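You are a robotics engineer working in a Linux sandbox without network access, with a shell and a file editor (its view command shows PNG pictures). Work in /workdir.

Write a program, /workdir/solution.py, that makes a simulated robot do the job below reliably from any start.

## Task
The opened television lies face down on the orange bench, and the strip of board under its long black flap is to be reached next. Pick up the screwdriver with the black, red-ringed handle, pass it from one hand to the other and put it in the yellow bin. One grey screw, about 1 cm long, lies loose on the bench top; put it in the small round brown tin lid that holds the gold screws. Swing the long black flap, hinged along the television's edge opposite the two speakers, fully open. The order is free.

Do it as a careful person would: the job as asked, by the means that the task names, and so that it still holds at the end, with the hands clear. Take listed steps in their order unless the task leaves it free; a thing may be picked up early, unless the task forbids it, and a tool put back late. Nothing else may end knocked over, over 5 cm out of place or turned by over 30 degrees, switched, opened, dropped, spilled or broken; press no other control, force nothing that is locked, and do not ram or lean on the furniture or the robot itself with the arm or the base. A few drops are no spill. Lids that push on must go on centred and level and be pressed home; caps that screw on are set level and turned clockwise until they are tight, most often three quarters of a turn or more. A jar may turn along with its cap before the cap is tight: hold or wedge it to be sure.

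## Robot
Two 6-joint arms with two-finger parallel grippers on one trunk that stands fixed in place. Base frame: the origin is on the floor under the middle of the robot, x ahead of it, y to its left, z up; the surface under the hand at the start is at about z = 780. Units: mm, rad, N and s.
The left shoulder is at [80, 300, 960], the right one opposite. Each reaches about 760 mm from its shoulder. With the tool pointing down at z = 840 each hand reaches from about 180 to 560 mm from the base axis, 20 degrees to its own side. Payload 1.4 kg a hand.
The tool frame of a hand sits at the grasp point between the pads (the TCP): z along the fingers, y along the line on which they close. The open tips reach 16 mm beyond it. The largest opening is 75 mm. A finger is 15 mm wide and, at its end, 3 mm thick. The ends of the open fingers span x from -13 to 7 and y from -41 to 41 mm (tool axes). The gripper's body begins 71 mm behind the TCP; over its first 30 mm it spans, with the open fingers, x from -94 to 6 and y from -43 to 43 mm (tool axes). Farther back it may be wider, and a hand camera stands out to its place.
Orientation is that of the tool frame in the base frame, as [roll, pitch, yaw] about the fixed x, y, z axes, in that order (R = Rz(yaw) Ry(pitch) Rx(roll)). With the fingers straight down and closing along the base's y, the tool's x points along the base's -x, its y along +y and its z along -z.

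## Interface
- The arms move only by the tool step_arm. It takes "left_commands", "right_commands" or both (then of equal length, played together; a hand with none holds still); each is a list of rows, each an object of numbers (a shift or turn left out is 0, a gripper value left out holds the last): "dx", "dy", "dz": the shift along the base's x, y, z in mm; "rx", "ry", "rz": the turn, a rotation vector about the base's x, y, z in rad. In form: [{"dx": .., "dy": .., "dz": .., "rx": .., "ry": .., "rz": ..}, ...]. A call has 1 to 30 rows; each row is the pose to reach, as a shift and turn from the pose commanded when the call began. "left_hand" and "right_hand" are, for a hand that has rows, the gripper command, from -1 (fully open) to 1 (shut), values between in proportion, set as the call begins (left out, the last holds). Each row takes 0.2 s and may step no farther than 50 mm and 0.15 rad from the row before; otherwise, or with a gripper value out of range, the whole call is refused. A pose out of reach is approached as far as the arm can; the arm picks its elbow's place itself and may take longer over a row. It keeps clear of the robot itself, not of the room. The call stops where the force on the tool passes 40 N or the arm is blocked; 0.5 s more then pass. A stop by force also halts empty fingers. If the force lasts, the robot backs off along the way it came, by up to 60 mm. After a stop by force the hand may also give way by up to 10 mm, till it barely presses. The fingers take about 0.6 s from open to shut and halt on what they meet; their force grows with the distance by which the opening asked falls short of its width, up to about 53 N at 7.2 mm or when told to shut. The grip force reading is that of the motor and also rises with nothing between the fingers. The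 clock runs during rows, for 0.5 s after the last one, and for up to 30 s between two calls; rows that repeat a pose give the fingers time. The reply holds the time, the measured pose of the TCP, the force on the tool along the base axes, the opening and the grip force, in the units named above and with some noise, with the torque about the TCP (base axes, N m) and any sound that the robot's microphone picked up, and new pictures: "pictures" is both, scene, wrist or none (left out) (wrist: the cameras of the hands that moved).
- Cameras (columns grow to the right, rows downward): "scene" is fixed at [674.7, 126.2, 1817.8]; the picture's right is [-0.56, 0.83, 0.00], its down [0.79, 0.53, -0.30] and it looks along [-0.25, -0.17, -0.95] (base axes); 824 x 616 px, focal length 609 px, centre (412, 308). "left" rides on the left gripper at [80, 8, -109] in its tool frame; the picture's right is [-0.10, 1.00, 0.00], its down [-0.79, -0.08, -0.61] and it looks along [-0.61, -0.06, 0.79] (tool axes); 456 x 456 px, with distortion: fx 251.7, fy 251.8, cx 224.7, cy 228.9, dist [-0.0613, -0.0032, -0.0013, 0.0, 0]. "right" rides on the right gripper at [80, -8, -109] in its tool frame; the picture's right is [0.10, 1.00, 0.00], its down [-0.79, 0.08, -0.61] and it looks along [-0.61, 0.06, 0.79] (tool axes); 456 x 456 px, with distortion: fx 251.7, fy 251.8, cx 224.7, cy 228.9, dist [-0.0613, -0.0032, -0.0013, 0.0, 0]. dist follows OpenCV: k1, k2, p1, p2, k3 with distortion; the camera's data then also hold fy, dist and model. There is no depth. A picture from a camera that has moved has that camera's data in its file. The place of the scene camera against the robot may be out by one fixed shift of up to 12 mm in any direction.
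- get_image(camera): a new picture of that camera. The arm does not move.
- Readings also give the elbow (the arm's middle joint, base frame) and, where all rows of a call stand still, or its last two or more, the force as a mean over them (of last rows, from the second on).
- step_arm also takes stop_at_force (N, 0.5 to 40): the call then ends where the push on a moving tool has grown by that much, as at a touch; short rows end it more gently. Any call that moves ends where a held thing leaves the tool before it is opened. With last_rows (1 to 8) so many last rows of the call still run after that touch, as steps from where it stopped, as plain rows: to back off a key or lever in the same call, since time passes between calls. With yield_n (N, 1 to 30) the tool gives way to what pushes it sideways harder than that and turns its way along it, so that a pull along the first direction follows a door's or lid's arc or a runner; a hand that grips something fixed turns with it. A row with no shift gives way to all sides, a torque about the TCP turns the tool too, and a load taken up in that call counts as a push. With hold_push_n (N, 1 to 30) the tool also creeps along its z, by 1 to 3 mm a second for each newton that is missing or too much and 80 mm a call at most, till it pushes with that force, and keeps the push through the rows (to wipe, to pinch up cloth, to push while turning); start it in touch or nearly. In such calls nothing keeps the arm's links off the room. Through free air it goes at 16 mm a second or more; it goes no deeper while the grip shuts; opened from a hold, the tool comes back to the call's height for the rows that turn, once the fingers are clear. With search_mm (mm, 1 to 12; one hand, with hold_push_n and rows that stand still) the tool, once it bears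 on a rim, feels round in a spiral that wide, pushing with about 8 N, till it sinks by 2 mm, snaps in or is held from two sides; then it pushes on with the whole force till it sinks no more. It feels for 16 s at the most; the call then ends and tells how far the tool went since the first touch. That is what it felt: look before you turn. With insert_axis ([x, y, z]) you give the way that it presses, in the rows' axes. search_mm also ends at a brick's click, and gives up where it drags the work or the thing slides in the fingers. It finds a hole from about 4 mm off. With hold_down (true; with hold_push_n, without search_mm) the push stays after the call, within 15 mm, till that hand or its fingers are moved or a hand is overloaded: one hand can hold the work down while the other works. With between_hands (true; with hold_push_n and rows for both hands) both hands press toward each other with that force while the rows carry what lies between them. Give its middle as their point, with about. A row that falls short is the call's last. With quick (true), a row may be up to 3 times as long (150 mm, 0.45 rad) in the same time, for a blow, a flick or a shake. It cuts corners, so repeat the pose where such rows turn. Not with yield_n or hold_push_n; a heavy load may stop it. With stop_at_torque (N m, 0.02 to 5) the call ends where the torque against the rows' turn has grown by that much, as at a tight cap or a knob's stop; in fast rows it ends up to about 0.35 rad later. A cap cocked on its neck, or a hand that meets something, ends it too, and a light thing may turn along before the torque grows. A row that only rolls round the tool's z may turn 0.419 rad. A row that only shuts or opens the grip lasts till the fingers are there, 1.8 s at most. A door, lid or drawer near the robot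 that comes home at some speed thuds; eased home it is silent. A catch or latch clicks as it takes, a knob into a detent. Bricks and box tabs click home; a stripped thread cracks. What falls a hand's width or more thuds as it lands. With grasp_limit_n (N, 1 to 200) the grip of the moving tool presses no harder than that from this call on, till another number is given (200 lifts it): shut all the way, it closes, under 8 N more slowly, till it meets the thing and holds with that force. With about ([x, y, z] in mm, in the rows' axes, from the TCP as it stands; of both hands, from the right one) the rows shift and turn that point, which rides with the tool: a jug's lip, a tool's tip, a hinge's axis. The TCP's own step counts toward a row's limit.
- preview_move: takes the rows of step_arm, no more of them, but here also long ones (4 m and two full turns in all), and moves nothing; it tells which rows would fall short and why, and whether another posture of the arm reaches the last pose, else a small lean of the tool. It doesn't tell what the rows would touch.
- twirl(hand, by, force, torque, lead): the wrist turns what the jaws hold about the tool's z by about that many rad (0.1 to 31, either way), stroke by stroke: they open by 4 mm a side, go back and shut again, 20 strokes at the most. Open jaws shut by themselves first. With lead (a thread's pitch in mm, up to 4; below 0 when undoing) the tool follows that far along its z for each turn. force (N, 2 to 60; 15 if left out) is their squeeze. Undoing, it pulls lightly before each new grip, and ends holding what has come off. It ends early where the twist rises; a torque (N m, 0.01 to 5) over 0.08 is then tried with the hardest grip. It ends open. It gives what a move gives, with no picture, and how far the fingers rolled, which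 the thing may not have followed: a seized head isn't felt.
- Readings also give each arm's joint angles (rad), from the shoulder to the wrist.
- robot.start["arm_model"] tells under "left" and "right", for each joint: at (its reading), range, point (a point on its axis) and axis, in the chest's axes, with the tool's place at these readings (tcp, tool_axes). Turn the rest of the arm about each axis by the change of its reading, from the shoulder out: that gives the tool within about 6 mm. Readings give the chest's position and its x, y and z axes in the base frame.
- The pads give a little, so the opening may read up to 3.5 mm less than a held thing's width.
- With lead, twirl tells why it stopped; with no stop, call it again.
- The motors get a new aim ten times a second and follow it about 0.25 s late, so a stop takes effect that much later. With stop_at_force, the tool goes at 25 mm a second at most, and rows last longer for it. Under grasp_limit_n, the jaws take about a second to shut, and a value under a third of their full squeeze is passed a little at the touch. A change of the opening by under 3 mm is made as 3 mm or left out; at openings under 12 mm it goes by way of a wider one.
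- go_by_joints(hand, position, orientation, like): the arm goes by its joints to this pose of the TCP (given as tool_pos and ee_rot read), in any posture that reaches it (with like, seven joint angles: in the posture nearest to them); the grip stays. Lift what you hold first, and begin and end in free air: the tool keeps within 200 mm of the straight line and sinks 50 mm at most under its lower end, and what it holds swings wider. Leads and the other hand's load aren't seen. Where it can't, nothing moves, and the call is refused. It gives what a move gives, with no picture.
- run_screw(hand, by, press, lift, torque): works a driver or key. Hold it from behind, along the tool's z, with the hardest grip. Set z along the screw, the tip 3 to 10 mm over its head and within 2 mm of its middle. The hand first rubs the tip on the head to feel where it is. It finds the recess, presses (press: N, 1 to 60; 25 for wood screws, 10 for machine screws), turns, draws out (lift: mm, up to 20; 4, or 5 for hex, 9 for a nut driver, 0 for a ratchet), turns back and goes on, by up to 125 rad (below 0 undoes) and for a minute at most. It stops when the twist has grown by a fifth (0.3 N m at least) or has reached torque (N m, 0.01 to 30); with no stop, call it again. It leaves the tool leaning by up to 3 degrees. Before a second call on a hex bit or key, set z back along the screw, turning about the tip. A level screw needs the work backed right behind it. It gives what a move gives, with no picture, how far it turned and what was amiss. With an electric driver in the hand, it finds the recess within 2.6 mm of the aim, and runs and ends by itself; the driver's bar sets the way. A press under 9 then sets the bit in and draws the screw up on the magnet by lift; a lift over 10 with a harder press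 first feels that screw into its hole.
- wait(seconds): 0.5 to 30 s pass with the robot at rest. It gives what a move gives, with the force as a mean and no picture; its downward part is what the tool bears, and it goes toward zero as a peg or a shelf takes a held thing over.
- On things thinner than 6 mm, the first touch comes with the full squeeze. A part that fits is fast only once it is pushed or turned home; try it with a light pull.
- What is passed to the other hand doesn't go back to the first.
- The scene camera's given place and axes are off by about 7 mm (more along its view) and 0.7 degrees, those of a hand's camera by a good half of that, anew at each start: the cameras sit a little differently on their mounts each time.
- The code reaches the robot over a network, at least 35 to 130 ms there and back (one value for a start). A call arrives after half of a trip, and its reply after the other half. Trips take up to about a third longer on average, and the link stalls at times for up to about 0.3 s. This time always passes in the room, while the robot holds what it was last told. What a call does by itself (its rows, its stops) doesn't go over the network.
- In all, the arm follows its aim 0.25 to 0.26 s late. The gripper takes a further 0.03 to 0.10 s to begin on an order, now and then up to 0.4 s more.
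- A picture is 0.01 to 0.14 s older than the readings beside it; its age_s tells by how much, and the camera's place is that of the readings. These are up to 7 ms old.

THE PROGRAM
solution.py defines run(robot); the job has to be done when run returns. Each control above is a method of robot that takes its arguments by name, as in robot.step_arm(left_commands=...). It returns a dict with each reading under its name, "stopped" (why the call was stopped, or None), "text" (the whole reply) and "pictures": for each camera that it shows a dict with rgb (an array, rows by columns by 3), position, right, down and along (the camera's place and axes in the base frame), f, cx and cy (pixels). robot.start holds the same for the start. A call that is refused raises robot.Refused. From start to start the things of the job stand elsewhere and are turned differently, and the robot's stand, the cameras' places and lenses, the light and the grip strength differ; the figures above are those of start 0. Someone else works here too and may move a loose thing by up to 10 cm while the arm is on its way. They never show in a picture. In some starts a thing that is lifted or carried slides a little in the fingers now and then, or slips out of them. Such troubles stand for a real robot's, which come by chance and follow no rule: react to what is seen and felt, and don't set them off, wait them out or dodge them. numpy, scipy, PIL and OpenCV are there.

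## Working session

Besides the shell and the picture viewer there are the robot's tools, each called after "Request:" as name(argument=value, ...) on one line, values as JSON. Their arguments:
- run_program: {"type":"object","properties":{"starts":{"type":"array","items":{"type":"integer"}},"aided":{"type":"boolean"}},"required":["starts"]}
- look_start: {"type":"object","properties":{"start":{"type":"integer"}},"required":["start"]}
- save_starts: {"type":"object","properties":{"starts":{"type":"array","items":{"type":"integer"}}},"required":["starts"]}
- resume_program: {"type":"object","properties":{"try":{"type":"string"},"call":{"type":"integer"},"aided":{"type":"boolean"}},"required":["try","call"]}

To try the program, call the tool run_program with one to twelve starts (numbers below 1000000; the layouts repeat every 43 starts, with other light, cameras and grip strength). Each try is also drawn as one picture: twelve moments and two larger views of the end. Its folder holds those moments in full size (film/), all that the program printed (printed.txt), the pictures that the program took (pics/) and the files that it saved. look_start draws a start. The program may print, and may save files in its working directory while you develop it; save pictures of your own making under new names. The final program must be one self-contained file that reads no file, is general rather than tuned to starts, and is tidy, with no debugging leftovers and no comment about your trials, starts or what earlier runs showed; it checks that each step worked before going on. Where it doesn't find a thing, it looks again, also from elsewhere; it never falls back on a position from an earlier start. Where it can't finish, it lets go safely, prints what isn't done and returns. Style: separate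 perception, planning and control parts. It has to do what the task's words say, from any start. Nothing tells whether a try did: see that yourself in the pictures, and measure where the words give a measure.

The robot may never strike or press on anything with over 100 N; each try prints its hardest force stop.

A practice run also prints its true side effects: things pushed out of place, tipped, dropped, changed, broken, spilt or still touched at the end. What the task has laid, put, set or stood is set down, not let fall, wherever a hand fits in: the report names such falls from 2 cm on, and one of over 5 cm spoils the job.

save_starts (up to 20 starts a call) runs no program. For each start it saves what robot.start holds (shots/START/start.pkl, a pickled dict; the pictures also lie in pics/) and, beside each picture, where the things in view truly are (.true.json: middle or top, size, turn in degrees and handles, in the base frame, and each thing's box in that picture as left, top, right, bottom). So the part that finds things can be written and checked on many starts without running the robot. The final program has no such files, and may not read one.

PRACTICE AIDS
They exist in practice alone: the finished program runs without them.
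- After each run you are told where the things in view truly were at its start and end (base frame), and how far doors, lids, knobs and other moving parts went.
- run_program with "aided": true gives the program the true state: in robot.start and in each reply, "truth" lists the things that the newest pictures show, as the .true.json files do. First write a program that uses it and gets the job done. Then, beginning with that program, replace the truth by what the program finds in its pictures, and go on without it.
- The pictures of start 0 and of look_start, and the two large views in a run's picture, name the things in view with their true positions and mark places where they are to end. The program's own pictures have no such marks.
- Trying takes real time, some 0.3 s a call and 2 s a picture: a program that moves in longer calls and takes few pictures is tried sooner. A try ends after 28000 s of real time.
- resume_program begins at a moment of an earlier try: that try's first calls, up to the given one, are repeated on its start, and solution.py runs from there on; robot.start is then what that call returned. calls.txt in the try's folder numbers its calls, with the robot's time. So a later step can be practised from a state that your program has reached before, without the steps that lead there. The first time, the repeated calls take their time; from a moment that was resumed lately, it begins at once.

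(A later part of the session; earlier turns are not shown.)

View /workdir/v/w.png

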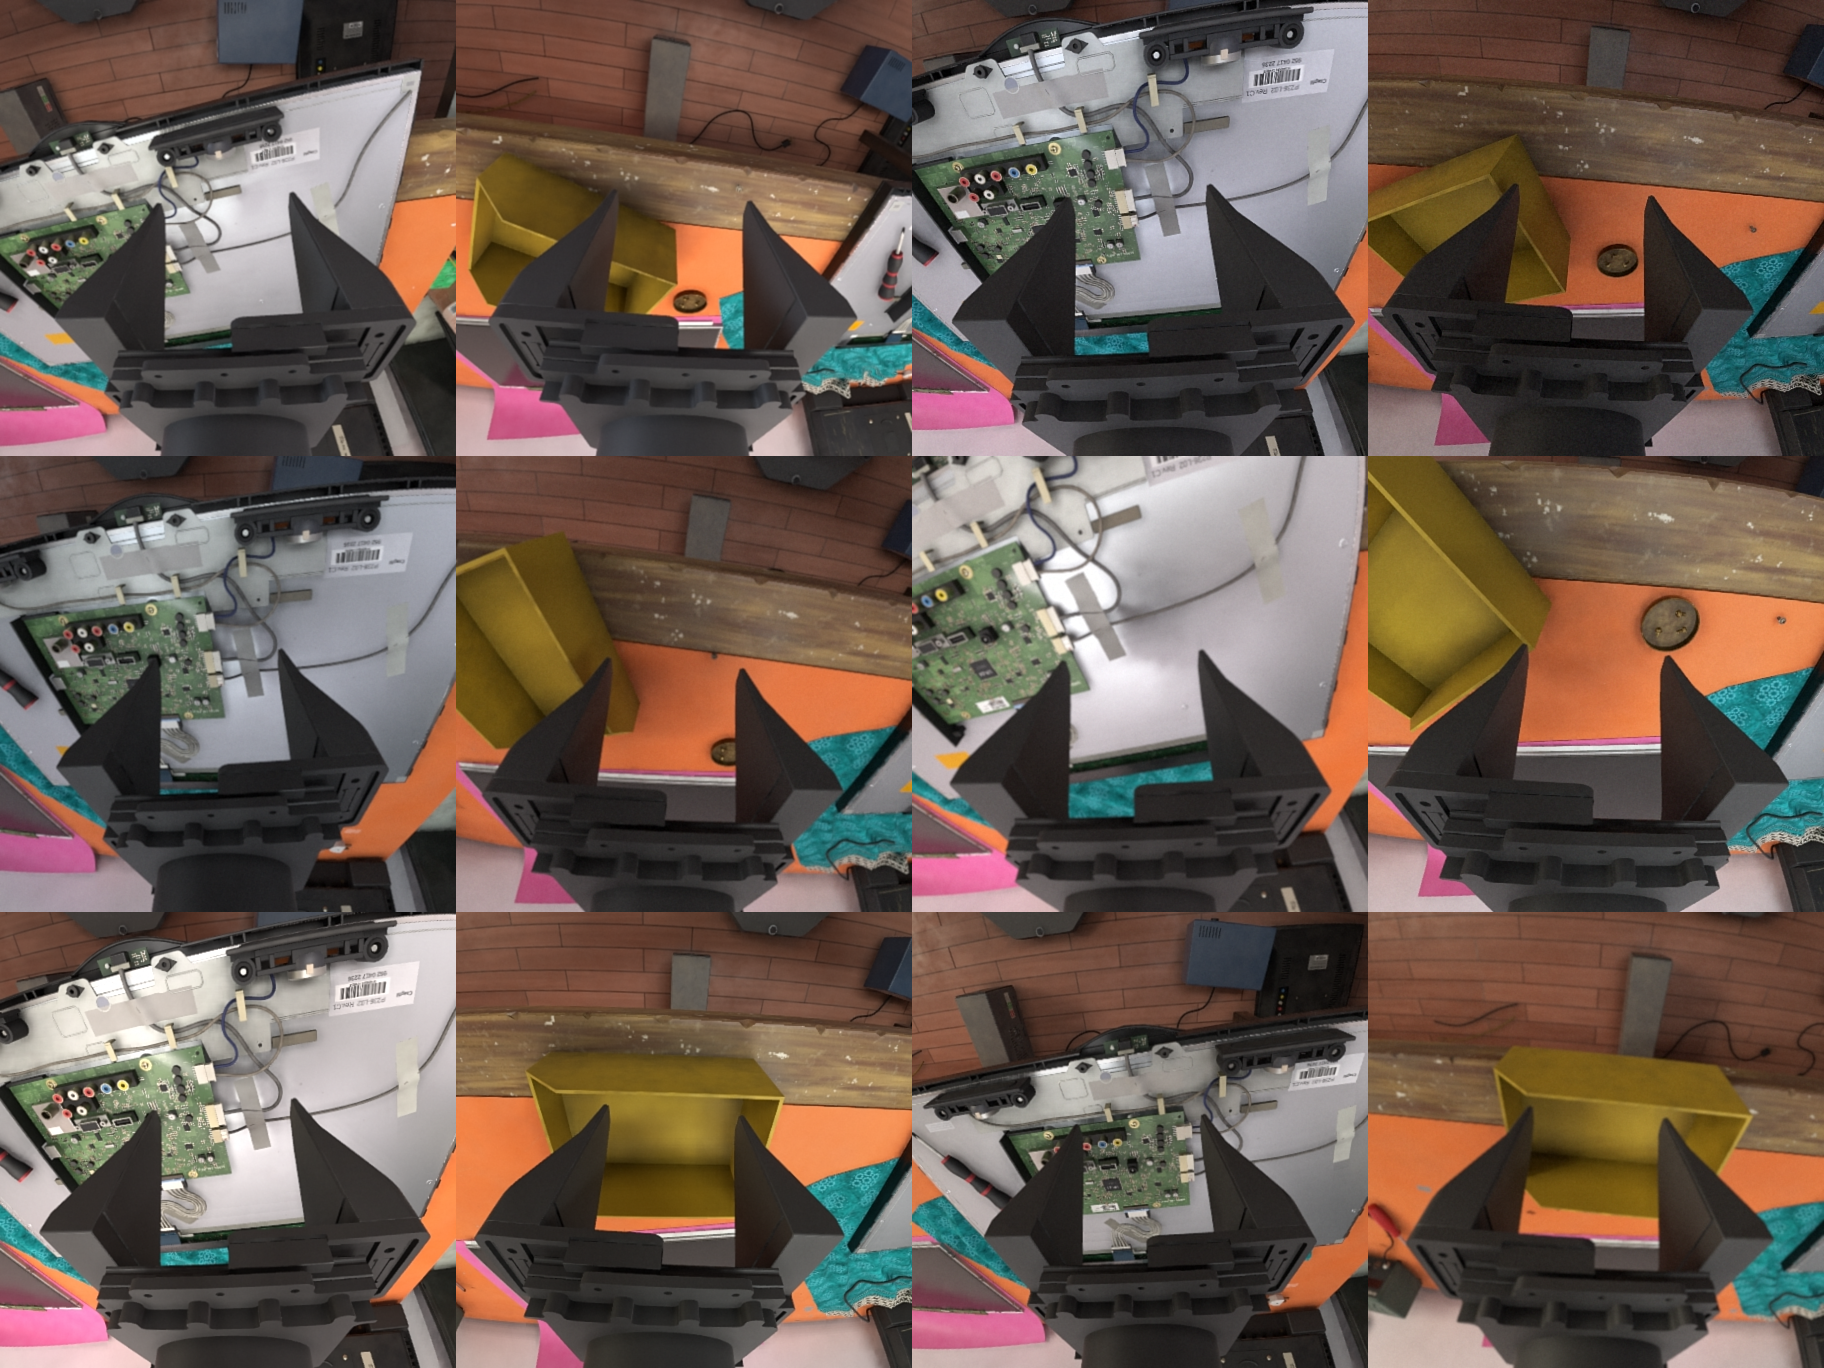

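```bash
cd /workdir; cat > dev/kin.py <<'E'
import numpy as np
from scipy.spatial.transform import Rotation as Rot
def rv(v): return Rot.from_rotvec(v).as_matrix()
def log(R): return Rot.from_matrix(R).as_rotvec()
def Rz(a): return rv([0,0,a])
def Ry(a): return rv([0,a,0])
def Rx(a): return rv([a,0,0])
DOWN=np.diag([-1.,1,-1])
D=np.pi/180
def tool(yaw=0,lean=0,az=None):
    "yaw: heading of body side; lean: fingers lean toward azimuth az"
    az=yaw if az is None else az
    return Rz(az)@Ry(-lean)@Rz(yaw-az)@DOWN
class Kin:
    def __init__(s,start,side):
        m=start['arm_model'][side]; idx=[0,1,3,4,5,6]; s.idx=idx
        C=np.array(start['chest position']); A=np.array(start['chest axes']).T
        s.q0=np.array(m['at'])[idx]; s.lo,s.hi=np.array(m['range'])[idx].T
        s.p=np.array(m['point'])[idx]@A.T+C; s.a=np.array(m['axis'])[idx]@A.T
        s.a/=np.linalg.norm(s.a,axis=1)[:,None]
        s.tcp=A@np.array(m['tcp'])+C; s.R=Rot.from_matrix(A@np.array(m['tool_axes']).T).as_matrix()
    def fk(s,q,jac=False):
        R=np.eye(3); t=np.zeros(3); ax=[];pt=[]
        for i in range(6):
            ax.append(R@s.a[i]); pt.append(R@s.p[i]+t)
            Ri=rv(s.a[i]*(q[i]-s.q0[i])); t=t+R@(s.p[i]-Ri@s.p[i]); R=R@Ri
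        P=R@s.tcp+t
        if not jac: return P,R@s.R
        ax=np.array(ax);pt=np.array(pt)
        return P,R@s.R,np.vstack([np.cross(ax,P-pt).T,ax.T]),pt
    def ik(s,P,R,q=None):
        q=(s.q0 if q is None else q).copy()
        for it in range(80):
            p,r,J,_=s.fk(q,True); e=np.r_[P-p,200*log(R@r.T)]; J[3:]*=200
            if np.linalg.norm(e)<.05: break
            dq=np.linalg.solve(J.T@J+25*np.eye(6),J.T@e); dq*=min(1,.3/abs(dq).max())
            q=np.clip(q+dq,s.lo,s.hi)
        return q,np.linalg.norm(e),np.min(np.minimum(q-s.lo,s.hi-q))
E
python3 - <<'E'
import sys,pickle; sys.path.insert(0,'dev')
from kin import *
np.set_printoptions(precision=2,suppress=True,linewidth=150)
d=pickle.load(open('shots/0/start.pkl','rb'))
K=Kin(d,'left')
print(K.R.T@(K.p[5]-K.tcp), K.R.T@(K.p[4]-K.tcp),K.R.T@(K.p[3]-K.tcp))
for z in [790,830,900,1000]:
  for lean in [-30,-15,0,15,30,45,60,75,90]:
    ok=[x for x in range(150,900,10) if K.ik(np.array([x,300,z]),tool(0,lean*D))[1]<1]
    print(z,lean,ok[:1],ok[-1:])
E
```

```text
[ -44.      0.02 -130.97] [ -83.52    0.13 -166.24] [ -43.97    0.22 -240.27]
790 -30 [150] [400]
790 -15 [150] [480]
790 0 [150] [540]
790 15 [150] [610]
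790 30 [230] [670]
790 45 [300] [730]
790 60 [350] [780]
790 75 [490] [810]
790 90 [630] [820]
830 -30 [150] [380]
830 -15 [150] [460]
830 0 [150] [540]
830 15 [150] [600]
830 30 [150] [660]
830 45 [270] [730]
830 60 [350] [780]
830 75 [440] [810]
830 90 [610] [830]
900 -30 [150] [320]
900 -15 [150] [420]
900 0 [150] [510]
900 15 [150] [580]
900 30 [150] [650]
900 45 [170] [710]
900 60 [240] [770]
900 75 [380] [810]
900 90 [530] [830]
1000 -30 [] []
1000 -15 [] []
1000 0 [150] [410]
1000 15 [150] [520]
1000 30 [150] [600]
1000 45 [150] [670]
1000 60 [170] [740]
1000 75 [250] [790]
1000 90 [300] [830]
```

```bash
cd /workdir; cat > dev/lib.py <<'E'
import numpy as np, pickle, time
from kin import *
np.set_printoptions(precision=2,suppress=True,linewidth=170)
def rpy(e): return Rot.from_euler('xyz',e).as_matrix()
class Bot:
    def __init__(s,robot):
        s.r=robot; s.last=dict(robot.start); s.log=[]
    def pose(s,h): return np.array(s.last[h+'_tool_pos']),rpy(s.last[h+'_ee_rot'])
    def call(s,name,**k):
        o=getattr(s.r,name)(**k); s.last.update(o); s.log.append((name,k,o)); return o
    def rows(s,d,w,n,hold=0):
        R=[dict(zip(['dx','dy','dz','rx','ry','rz'],map(float,np.r_[d,w]*(i+1)/n))) for i in range(n)]
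        return R+[R[-1]]*hold
    def rel(s,h,d=(0,0,0),w=(0,0,0),step=30,grip=None,hold=0,**k):
        d=np.array(d,float);w=np.array(w,float)
        n=min(30-hold,max(1,int(np.ceil(max(np.linalg.norm(d)/step,np.linalg.norm(w)/.12)))))
        a={h+'_commands':s.rows(d,w,n,hold)}
        if grip is not None: a[h+'_hand']=grip
        return s.call('step_arm',**a,**k)
    def go(s,h,P,R,**k):
        p,r=s.pose(h); o=s.rel(h,np.array(P)-p,log(R@r.T),**k); p,r=s.pose(h)
        print(h,'go',np.array(P,float),'err',p-P,log(r@R.T)/D,'F',o[h+'_contact_force'],o['stopped'])
        return o
    def pic(s,c):
        return s.call('get_image',camera=c)
    def save(s,n): pickle.dump((s.r.start,s.log),open(n,'wb'))
def truth(o,n):
    T=o['truth']
    for t in (T['things'] if isinstance(T,dict) else T):
        if t['name']==n: return t
E
cat > solution.py <<'E'
import sys,os; sys.path.insert(0,'/workdir/dev')
from lib import *
def run(robot):
    b=Bot(robot)
    print(os.getcwd(), type(robot.start['truth']))
    c=truth(robot.start,'source board cover'); h=np.array(c['handles'][0]); pv=np.array(c['pivot'])
    yaw=5.5*D
    u=np.array([np.cos(yaw),np.sin(yaw),0]); v=np.array([-u[1],u[0],0]); Z=np.array([0,0,1.])
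    o=b.go('left',h+60*Z-30*u,tool(yaw,20*D),pictures='wrist'); print(o['text'])
    b.go('left',h+25*Z-10*u,tool(yaw,30*D),pictures='wrist')
    b.go('left',h+25*Z-20*u,tool(yaw,50*D),pictures='wrist')
    b.go('left',h+50*Z+110*v,tool(yaw,30*D),pictures='wrist')
    b.go('left',h+60*Z+130*v,tool(yaw-70*D,40*D),pictures='wrist')
    b.go('left',h+60*Z-160*v,tool(yaw,30*D),pictures='wrist')
    s=np.array([450,-56,784.])
    b.go('right',[400,-200,930],tool(0,10*D),pictures='wrist')
    b.go('right',s+[0,0,80],tool(30*D,0),pictures='wrist')
    o=b.go('right',s+[0,0,30],tool(30*D,0),grip=0.4,hold=3,pictures='wrist')
    o=b.pic('scene'); print(o.keys()); print(o['text'])
    b.save('log.pkl')
E
```

```text
(no output)
```

Request:
run_program(starts=[0], aided=true)

```text
start 0: the program ran to its end; ended at 16 s after 10 calls; force stops 0; side effects: none; picture: runs/003_start0/film.png
truly, at the start (base frame, mm): black cross-head screwdriver middle [387.0, 86.0, 807.0], turned -150.0 degrees; salvage bin middle [442.0, -310.0, 817.0], turned 153.0 degrees; spare screw middle [450.0, -56.0, 784.0], turned -144.0 degrees; tin lid middle [368.0, -142.0, 784.0], turned -66.0 degrees; source board cover middle [588.0, 311.0, 808.0], turned to -0.0 degrees (shut 0.0, open 130.0); key lead plug middle [384.0, 339.0, 808.0], turned 169.0 degrees; backlight lead plug middle [405.0, 341.0, 808.0], turned 170.0 degrees; main board middle [411.0, 253.0, 812.0], turned 170.0 degrees; board screw middle [456.0, 305.0, 805.0], turned -85.0 degrees; speaker lead plug middle [346.0, 335.0, 808.0], turned 170.0 degrees; board screw middle [337.0, 288.0, 804.0], turned -85.0 degrees; opened television middle [440.0, 303.0, 801.0], turned -85.0 degrees; television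 bezel middle [433.0, 302.0, 789.0], turned -85.0 degrees; right speaker lead middle [327.0, 282.0, 803.0]; tape over the leads middle [395.0, 370.0, 800.0], its own corners [[360.0, 354.0, 799.0], [434.0, 370.0, 799.0], [431.0, 386.0, 799.0], [356.0, 370.0, 799.0]], 100% lying open; key lead middle [338.0, 346.0, 802.0]
truly, at the end (base frame, mm): black cross-head screwdriver middle [387.0, 86.0, 807.0], turned -150.0 degrees; salvage bin middle [442.0, -310.0, 817.0], turned 153.0 degrees; spare screw middle [450.0, -56.0, 784.0], turned -144.0 degrees; tin lid middle [368.0, -142.0, 784.0], turned -66.0 degrees; source board cover middle [588.0, 311.0, 808.0], turned to -0.0 degrees (shut 0.0, open 130.0); amber tape middle [544.0, 129.0, 800.0], its own corners [[528.0, 155.0, 800.0], [530.0, 102.0, 800.0], [560.0, 103.0, 800.0], [558.0, 156.0, 800.0]], 100% lying open; ribbon plug middle [564.0, 251.0, 803.0], turned -85.0 degrees; spare screw middle [371.0, -130.0, 786.0], turned 9.0 degrees; spare screw middle [376.0, -150.0, 786.0], turned 69.0 degrees; tape on the ribbon middle [520.0, 264.0, 801.0], its own corners [[541.0, 297.0, 799.0], [488.0, 243.0, 799.0], [499.0, 231.0, 799.0], [551.0, 286.0, 800.0]], 100% lying open; teal printed cloth middle [706.0, 284.0, 785.0], its own corners [[382.0, 533.0, 781.0], [512.0, -101.0, 781.0], [982.0, 165.0, 782.0], [877.0, 536.0, 781.0]], 94% lying open; ribbon strand middle [512.0, 267.0, 802.0]; ribbon strand middle [513.0, 271.0, 802.0]; ribbon strand middle [514.0, 275.0, 802.0]; ribbon strand middle [516.0, 279.0, 802.0]; ribbon strand middle [517.0, 283.0, 802.0]
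truly, parts that move: source board cover turns from 0 (shut) to 130 (open) degrees: -0 at the start, -0 to -0 on the way, -0 at the end
/workdir/runs/003_start0 <class 'list'>
left go [542.14 335.12 872.  ] err [-3.14 -2.82  2.7 ] [-0.05  0.17 -0.49] F [-9.5, -0.7, -1.6] None
t: 1.8
left_tool_pos: [539.0, 332.3, 874.7]
left_ee_rot: [-3.141, 0.346, -3.054]
left_contact_force: [-9.5, -0.7, -1.6]
left_moment: [-0.04, -0.08, -0.02]
left_opening: 74.9
left_finger_force: 0.1
left_joint angles: [-0.066, 0.709, 0.0, 1.281, 0.806, 1.576, 0.019]
left_elbow: [251.1, 313.0, 1161.1]
right_tool_pos: [399.4, -297.3, 884.8]
right_ee_rot: [3.137, 0.012, -3.131]
right_contact_force: [-0.9, 0.7, -1.1]
right_moment: [-0.01, 0.0, -0.03]
right_opening: 74.9
right_finger_force: 0.2
right_joint angles: [0.007, 0.464, 0.0, 1.63, 1.037, 1.566, -0.005]
right_elbow: [198.0, -299.0, 1195.9]
left joints allow a turn about the tool's z of: [2.094, -2.094]
chest position: [-0.1, -0.0, 960.0]
chest axes: [[1.0, 0.0, 0.0], [0.0, 1.0, 0.0], [0.0, 0.0, 1.0]]
left go [562.05 337.04 837.  ] err [ 1.25  0.26 -4.8 ] [-0.32 -0.05  0.02] F [4.1, -0.8, 1.5] None
left go [552.09 336.08 837.  ] err [ 0.41  2.42 -3.6 ] [-0.02  0.78  0.45] F [5.9, 1.3, -2.1] None
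left go [561.46 447.49 862.  ] err [ 1.54 -0.79  9.  ] [ 0.21 -1.27  0.54] F [-8.6, -3.0, -1.2] None
left go [559.54 467.4  872.  ] err [-4.14 -3.4  -6.3 ] [0.52 1.64 2.61] F [1.5, 0.7, 1.3] None
left go [587.34 178.74 872.  ] err [0.56 3.56 5.2 ] [ 0.93 -0.63 -0.77] F [-12.6, 3.1, -1.2] None
right go [ 400. -200.  930.] err [-2.9  0.  -5.6] [-0.32  1.29  0.15] F [4.5, 1.5, -1.0] None
right go [450. -56. 864.] err [ 3.8 -0.1  9.7] [ 1.15 -1.85 -0.86] F [-13.4, -8.6, -2.3] None
right go [450. -56. 814.] err [ 1.2 -0.2  4.2] [ 0.19 -0.15  0.23] F [0.9, 1.1, 2.5] None
dict_keys(['stopped', 'text', 'taken', 'truth', 'pictures'])
taken
```

```bash
cd /workdir; ls -R runs/003_start0 | head -70; cat runs/003_start0/calls.txt | cut -c1-200; cat > dev/mont.py <<'E'
import sys,glob
from PIL import Image, ImageDraw
def mont(files,out,cols=3,scale=1.0):
    ims=[Image.open(f).convert('RGB') for f in files]
    w=int(max(i.width for i in ims)*scale);h=int(max(i.height for i in ims)*scale)
    W=Image.new('RGB',(w*min(cols,len(ims)),h*((len(ims)+cols-1)//cols)))
    for k,(i,f) in enumerate(zip(ims,files)):
        i=i.resize((int(i.width*scale),int(i.height*scale)),Image.LANCZOS); ImageDraw.Draw(i).text((3,3),f.split('/')[-1],fill=(255,255,0))
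        W.paste(i,((k%cols)*w,(k//cols)*h))
    W.save(out)
if __name__=='__main__':
    mont(sys.argv[3:],'/workdir/v/m.png',int(sys.argv[1]),float(sys.argv[2]))
E
python3 dev/mont.py 3 1.3 $(ls runs/003_start0/pics/*left.png | grep -v 000_)
```

```text
runs/003_start0:
calls.txt
film
film.png
log.pkl
pics
printed.txt
solution.py

runs/003_start0/film:
00_0s.png
01_0s.png
02_5s.png
03_5s.png
04_5s.png
05_11s.png
06_11s.png
07_16s.png
08_16s.png
09_16s.png
10_16s.png
11_16s.png

runs/003_start0/pics:
000_left.json
000_left.png
000_right.json
000_right.png
000_scene.json
000_scene.png
001_left.json
001_left.png
002_left.json
002_left.png
003_left.json
003_left.png
004_left.json
004_left.png
006_left.json
006_left.png
007_left.json
007_left.png
009_right.json
009_right.png
010_right.json
010_right.png
011_right.json
011_right.png
012_scene.json
012_scene.png
1 1.8 s step_arm
2 2.8 s step_arm
3 4.0 s step_arm
4 5.5 s step_arm
5 8.3 s step_arm
6 10.9 s step_arm
7 12.3 s step_arm
8 14.1 s step_arm
9 15.8 s step_arm
10 15.8 s get_image
```

View /workdir/v/m.png

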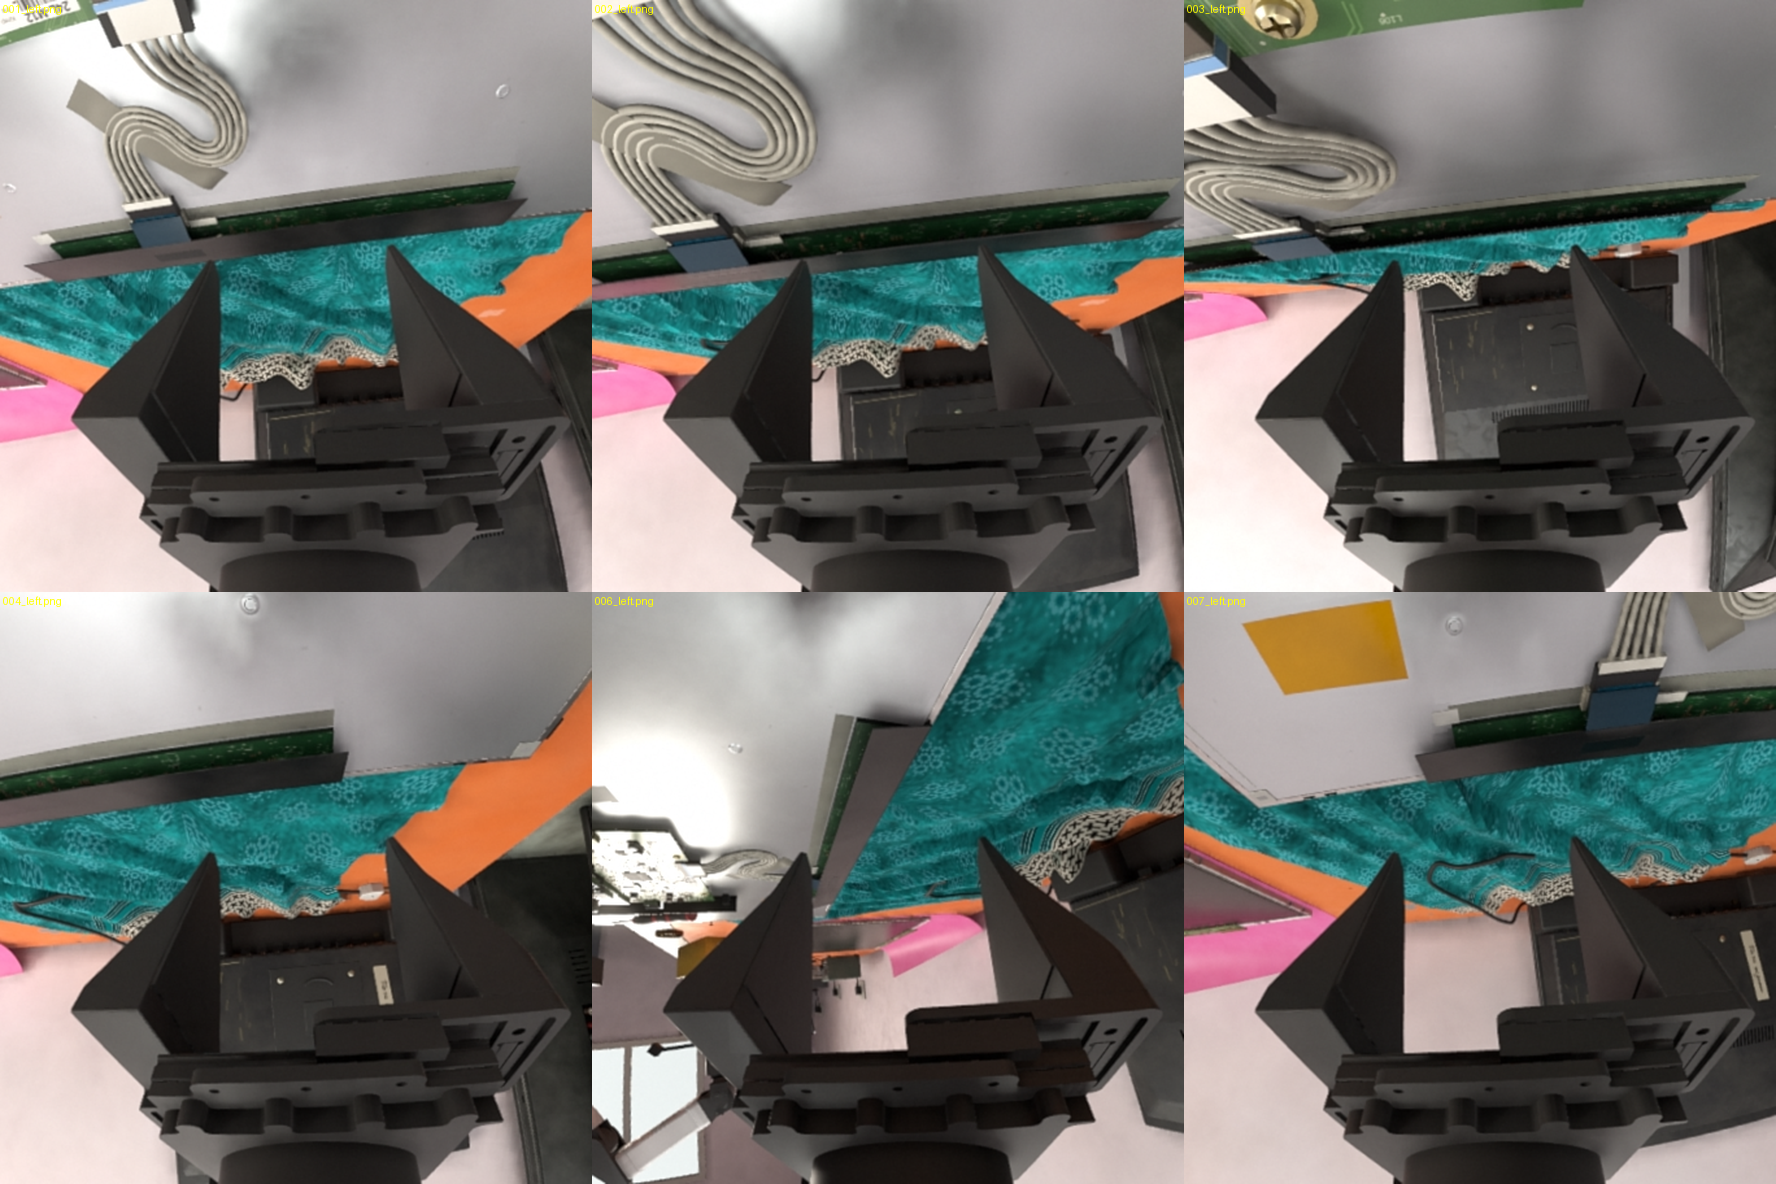

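```bash
cd /workdir; python3 dev/mont.py 3 1.3 $(ls runs/003_start0/pics/*right.png | grep -v 000_); python3 - <<'E'
from PIL import Image
print(Image.open('/workdir/runs/003_start0/film.png').size, Image.open('/workdir/runs/003_start0/film/05_11s.png').size)
E
```

```text
(1280, 1000) (640, 400)
```

View /workdir/v/m.png

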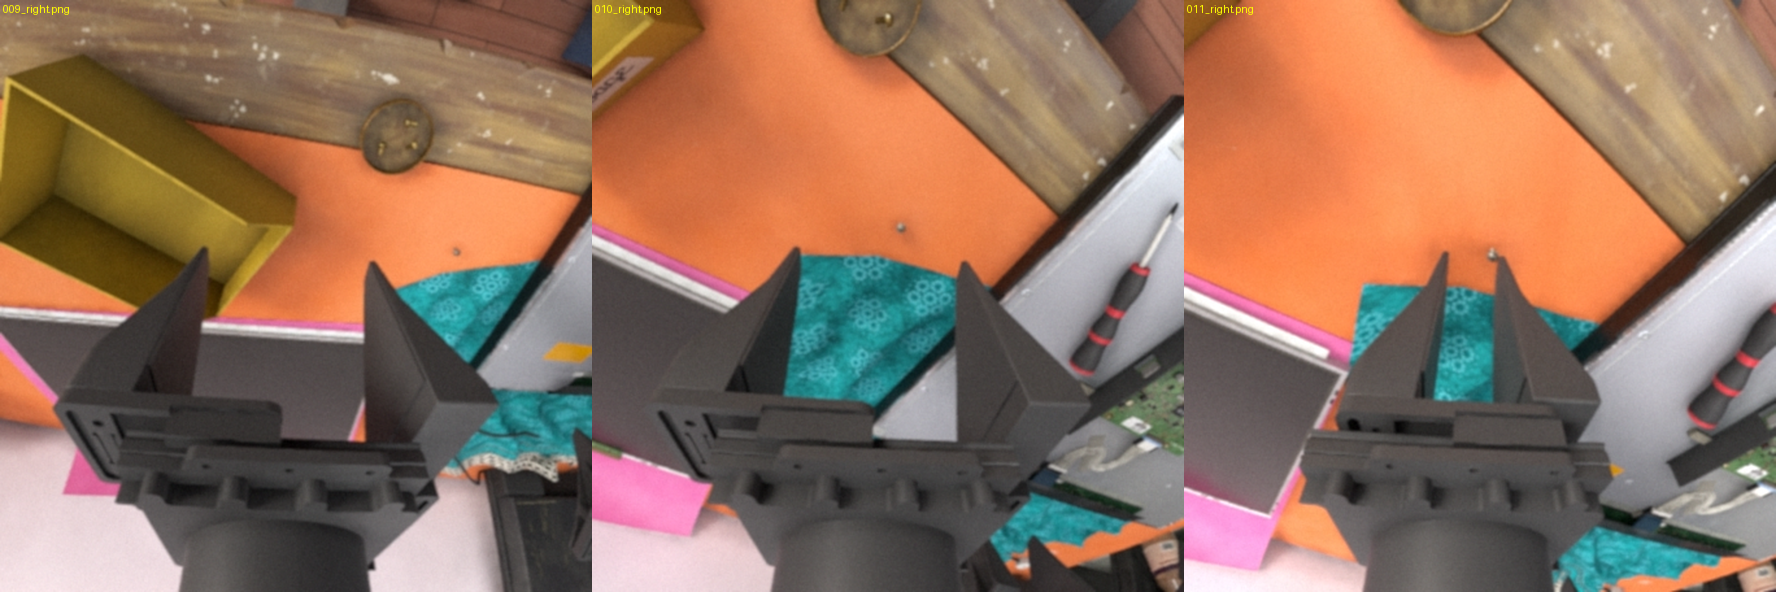

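View /workdir/runs/003_start0/film.png

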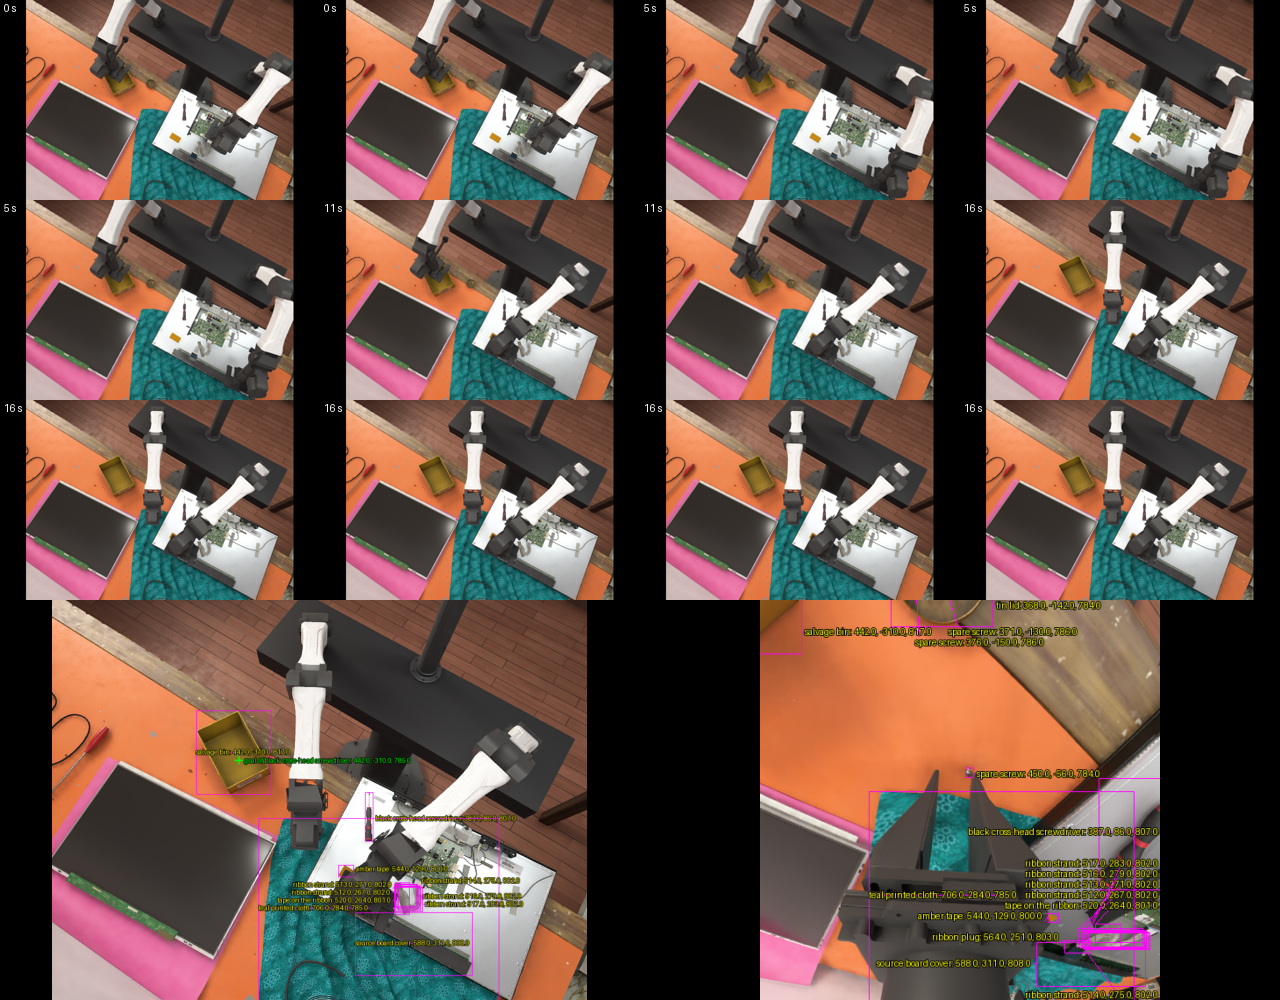

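```bash
cd /workdir; python3 - <<'E'
from PIL import Image
import json
W=Image.new('RGB',(1600,800))
r='/workdir/runs/003_start0/pics/'
for i,(f,c,s) in enumerate([(r+'011_right.png',(225,205),40),(r+'010_right.png',(238,175),20),(r+'009_right.png',(305,105),40),(r+'009_right.png',(351,194),20)]):
    W.paste(Image.open(f).crop((c[0]-s,c[1]-s,c[0]+s,c[1]+s)).resize((400,400),Image.BICUBIC),(i*400,0))
k=0
for s in range(30):
    for t in json.load(open(f'shots/{s}/pics/000_right.true.json'))['things']:
        if t['name']=='spare screw' and 'box' in t and k<16:
            b=t['box']; c=((b[0]+b[2])//2,(b[1]+b[3])//2)
            W.paste(Image.open(f'shots/{s}/pics/000_right.png').crop((c[0]-20,c[1]-20,c[0]+20,c[1]+20)).resize((200,200),Image.BICUBIC),(k%8*200,400+k//8*200)); k+=1; print(s,t)
W.save('v/m.png')
E
```

```text
0 {'name': 'spare screw', 'centre': [450.0, -56.0, 784.0], 'size': [6.0, 6.0, 8.0], 'yaw': -144.0, 'tilt': 0, 'foot_top_z': [780.0, 788.0], 'box': [425, 233, 433, 240]}
1 {'name': 'spare screw', 'centre': [426.0, -234.0, 784.0], 'size': [6.0, 6.0, 8.0], 'yaw': -177.0, 'tilt': 0, 'foot_top_z': [780.0, 788.0], 'box': [280, 184, 287, 192]}
2 {'name': 'spare screw', 'centre': [471.0, -111.0, 784.0], 'size': [6.0, 6.0, 8.0], 'yaw': -147.0, 'tilt': 0, 'foot_top_z': [780.0, 788.0], 'box': [382, 226, 388, 233]}
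3 {'name': 'spare screw', 'centre': [432.0, -267.0, 784.0], 'size': [6.0, 6.0, 8.0], 'yaw': -75.0, 'tilt': 0, 'foot_top_z': [780.0, 788.0], 'box': [255, 196, 262, 204]}
4 {'name': 'spare screw', 'centre': [458.0, -90.0, 784.0], 'size': [6.0, 6.0, 8.0], 'yaw': -83.0, 'tilt': 0, 'foot_top_z': [780.0, 788.0], 'box': [410, 224, 418, 232]}
4 {'name': 'spare screw', 'centre': [477.0, -264.0, 786.0], 'size': [6.0, 6.0, 8.0], 'yaw': 36.0, 'tilt': 76, 'foot_top_z': [781.0, 791.0], 'box': [250, 232, 257, 239]}
5 {'name': 'spare screw', 'centre': [399.0, -139.0, 784.0], 'size': [6.0, 6.0, 8.0], 'yaw': -49.0, 'tilt': 0, 'foot_top_z': [780.0, 788.0], 'box': [409, 160, 419, 168]}
5 {'name': 'spare screw', 'centre': [419.0, -246.0, 786.0], 'size': [6.0, 6.0, 8.0], 'yaw': 63.0, 'tilt': 76, 'foot_top_z': [781.0, 791.0], 'box': [287, 171, 295, 181]}
5 {'name': 'spare screw', 'centre': [401.0, -230.0, 786.0], 'size': [6.0, 6.0, 8.0], 'yaw': 24.0, 'tilt': 76, 'foot_top_z': [781.0, 791.0], 'box': [307, 153, 318, 162]}
5 {'name': 'spare screw', 'centre': [416.0, -225.0, 786.0], 'size': [6.0, 6.0, 8.0], 'yaw': 3.0, 'tilt': 76, 'foot_top_z': [781.0, 791.0], 'box': [308, 170, 319, 178]}
7 {'name': 'spare screw', 'centre': [425.0, -215.0, 784.0], 'size': [6.0, 6.0, 8.0], 'yaw': 38.0, 'tilt': 0, 'foot_top_z': [780.0, 788.0], 'box': [309, 180, 317, 188]}
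8 {'name': 'spare screw', 'centre': [396.0, -166.0, 784.0], 'size': [6.0, 6.0, 8.0], 'yaw': -113.0, 'tilt': 0, 'foot_top_z': [780.0, 788.0], 'box': [373, 175, 382, 182]}
8 {'name': 'spare screw', 'centre': [424.0, -251.0, 786.0], 'size': [6.0, 6.0, 8.0], 'yaw': 151.0, 'tilt': 76, 'foot_top_z': [781.0, 791.0], 'box': [275, 188, 285, 195]}
8 {'name': 'spare screw', 'centre': [439.0, -255.0, 786.0], 'size': [6.0, 6.0, 8.0], 'yaw': 172.0, 'tilt': 76, 'foot_top_z': [781.0, 791.0], 'box': [268, 200, 276, 209]}
8 {'name': 'spare screw', 'centre': [432.0, -232.0, 786.0], 'size': [6.0, 6.0, 8.0], 'yaw': -149.0, 'tilt': 76, 'foot_top_z': [781.0, 791.0], 'box': [292, 197, 301, 206]}
10 {'name': 'spare screw', 'centre': [366.0, -76.0, 784.0], 'size': [6.0, 6.0, 8.0], 'yaw': -145.0, 'tilt': 0, 'foot_top_z': [780.0, 788.0], 'box': [462, 154, 471, 162]}
```

View /workdir/v/m.png

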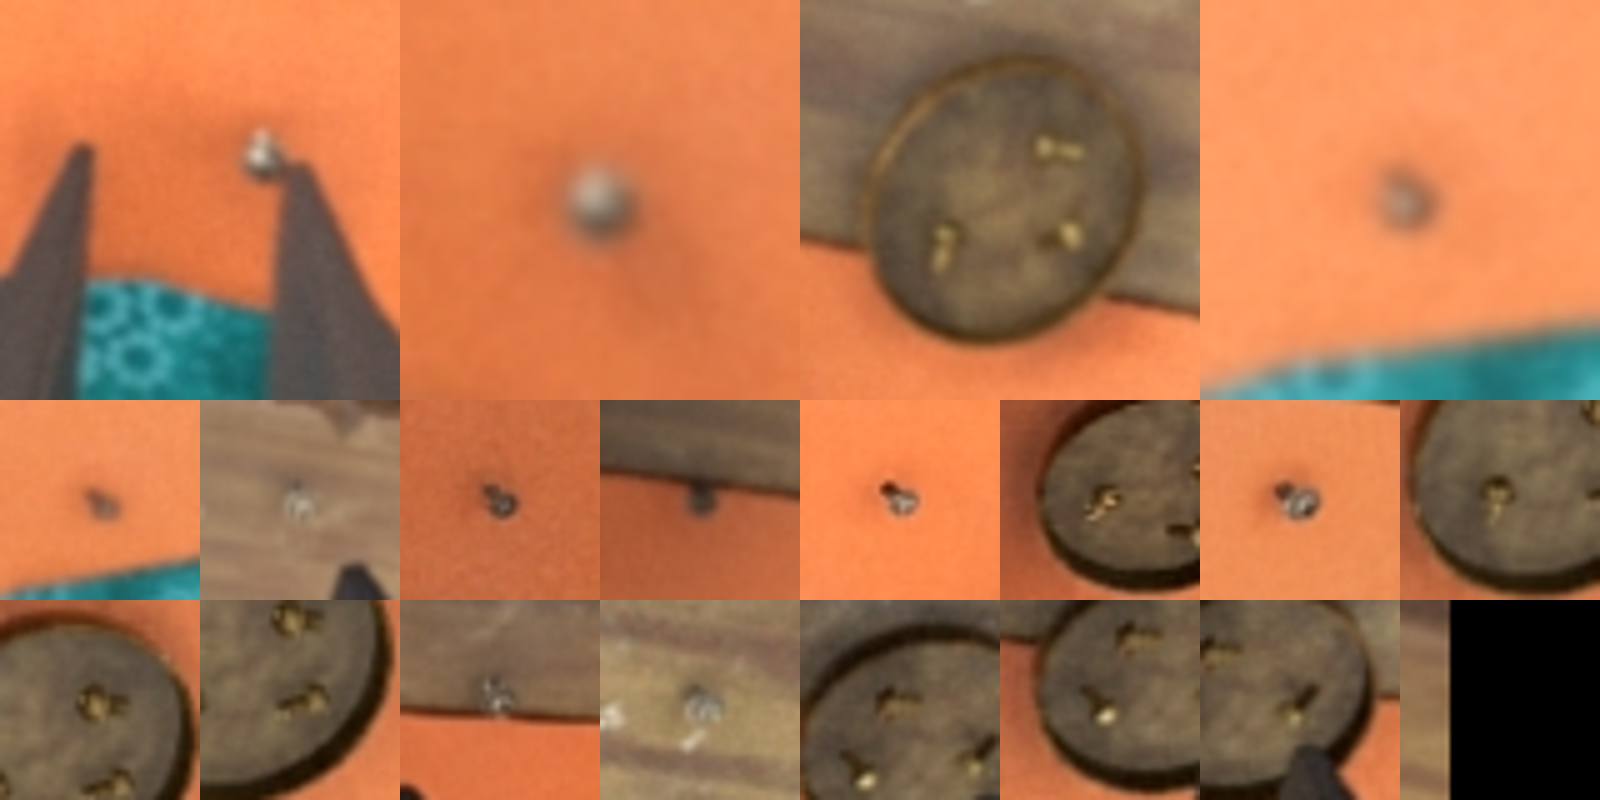

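```bash
cd /workdir; cat > solution.py <<'E'
import sys,os; sys.path.insert(0,'/workdir/dev')
from lib import *
def run(robot):
    b=Bot(robot); h='right'; K=Kin(robot.start,h)
    P,R=b.pose(h); st={'P':P,'R':R}
    def show(tag,o):
        p,r=b.pose(h); q=np.array(o[h+'_joint angles'])[K.idx]; qc=K.ik(st['P'],st['R'],q)[0]
        print('%-8s t%5.1f'%(tag,o['t']),'p',p,'e',p-st['P'],'dq',np.round((q-qc)*1000).astype(int),'F',o[h+'_contact_force'],o['stopped'] or '')
    def cmd(P,R=None,tag='',**k):
        R=st['R'] if R is None else R; P=np.array(P,float)
        o=b.rel(h,P-st['P'],log(R@st['R'].T),**k); st['P']=P; st['R']=R; show(tag,o); return o
    def rel(d,**k): return cmd(st['P']+d,tag=','.join(map(str,d)),**k)
    cmd([430,-200,900],tool(10*D,5*D),grip=.4)
    cmd([470,-190,840],tool(10*D,5*D))
    show('wait',b.call('wait',seconds=2))
    for ax in range(3):
        e=np.eye(3,dtype=int)[ax]
        for i in range(6): rel(2*e)
        for i in range(6): rel(-2*e)
    for k in range(2):
        rel(np.array([10,10,10])*(1-2*k))
        rows=[]
        for i in range(12):
            a=8*(1-i/11)*(-1)**(i//1)
            rows+=[dict(dx=0,dy=a,dz=a)]*2
        show('dither',b.call('step_arm',right_commands=rows))
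    cmd([470,-190,815])
    for i in range(16): rel(np.array([0,0,-2]))
    for i in range(10): rel(np.array([0,0,2]))
    cmd([470,-190,840]); cmd([470,-190,820])
    o=b.rel(h,[0,0,-40],step=2,stop_at_force=4); show('touch',o); print(o['text'][:300])
    for i in range(2): show('zero',b.rel(h,[0,0,0]))
    for i in range(6): show('up2',b.rel(h,[0,0,2]))
    b.save('log.pkl')
E
```

```text
(no output)
```

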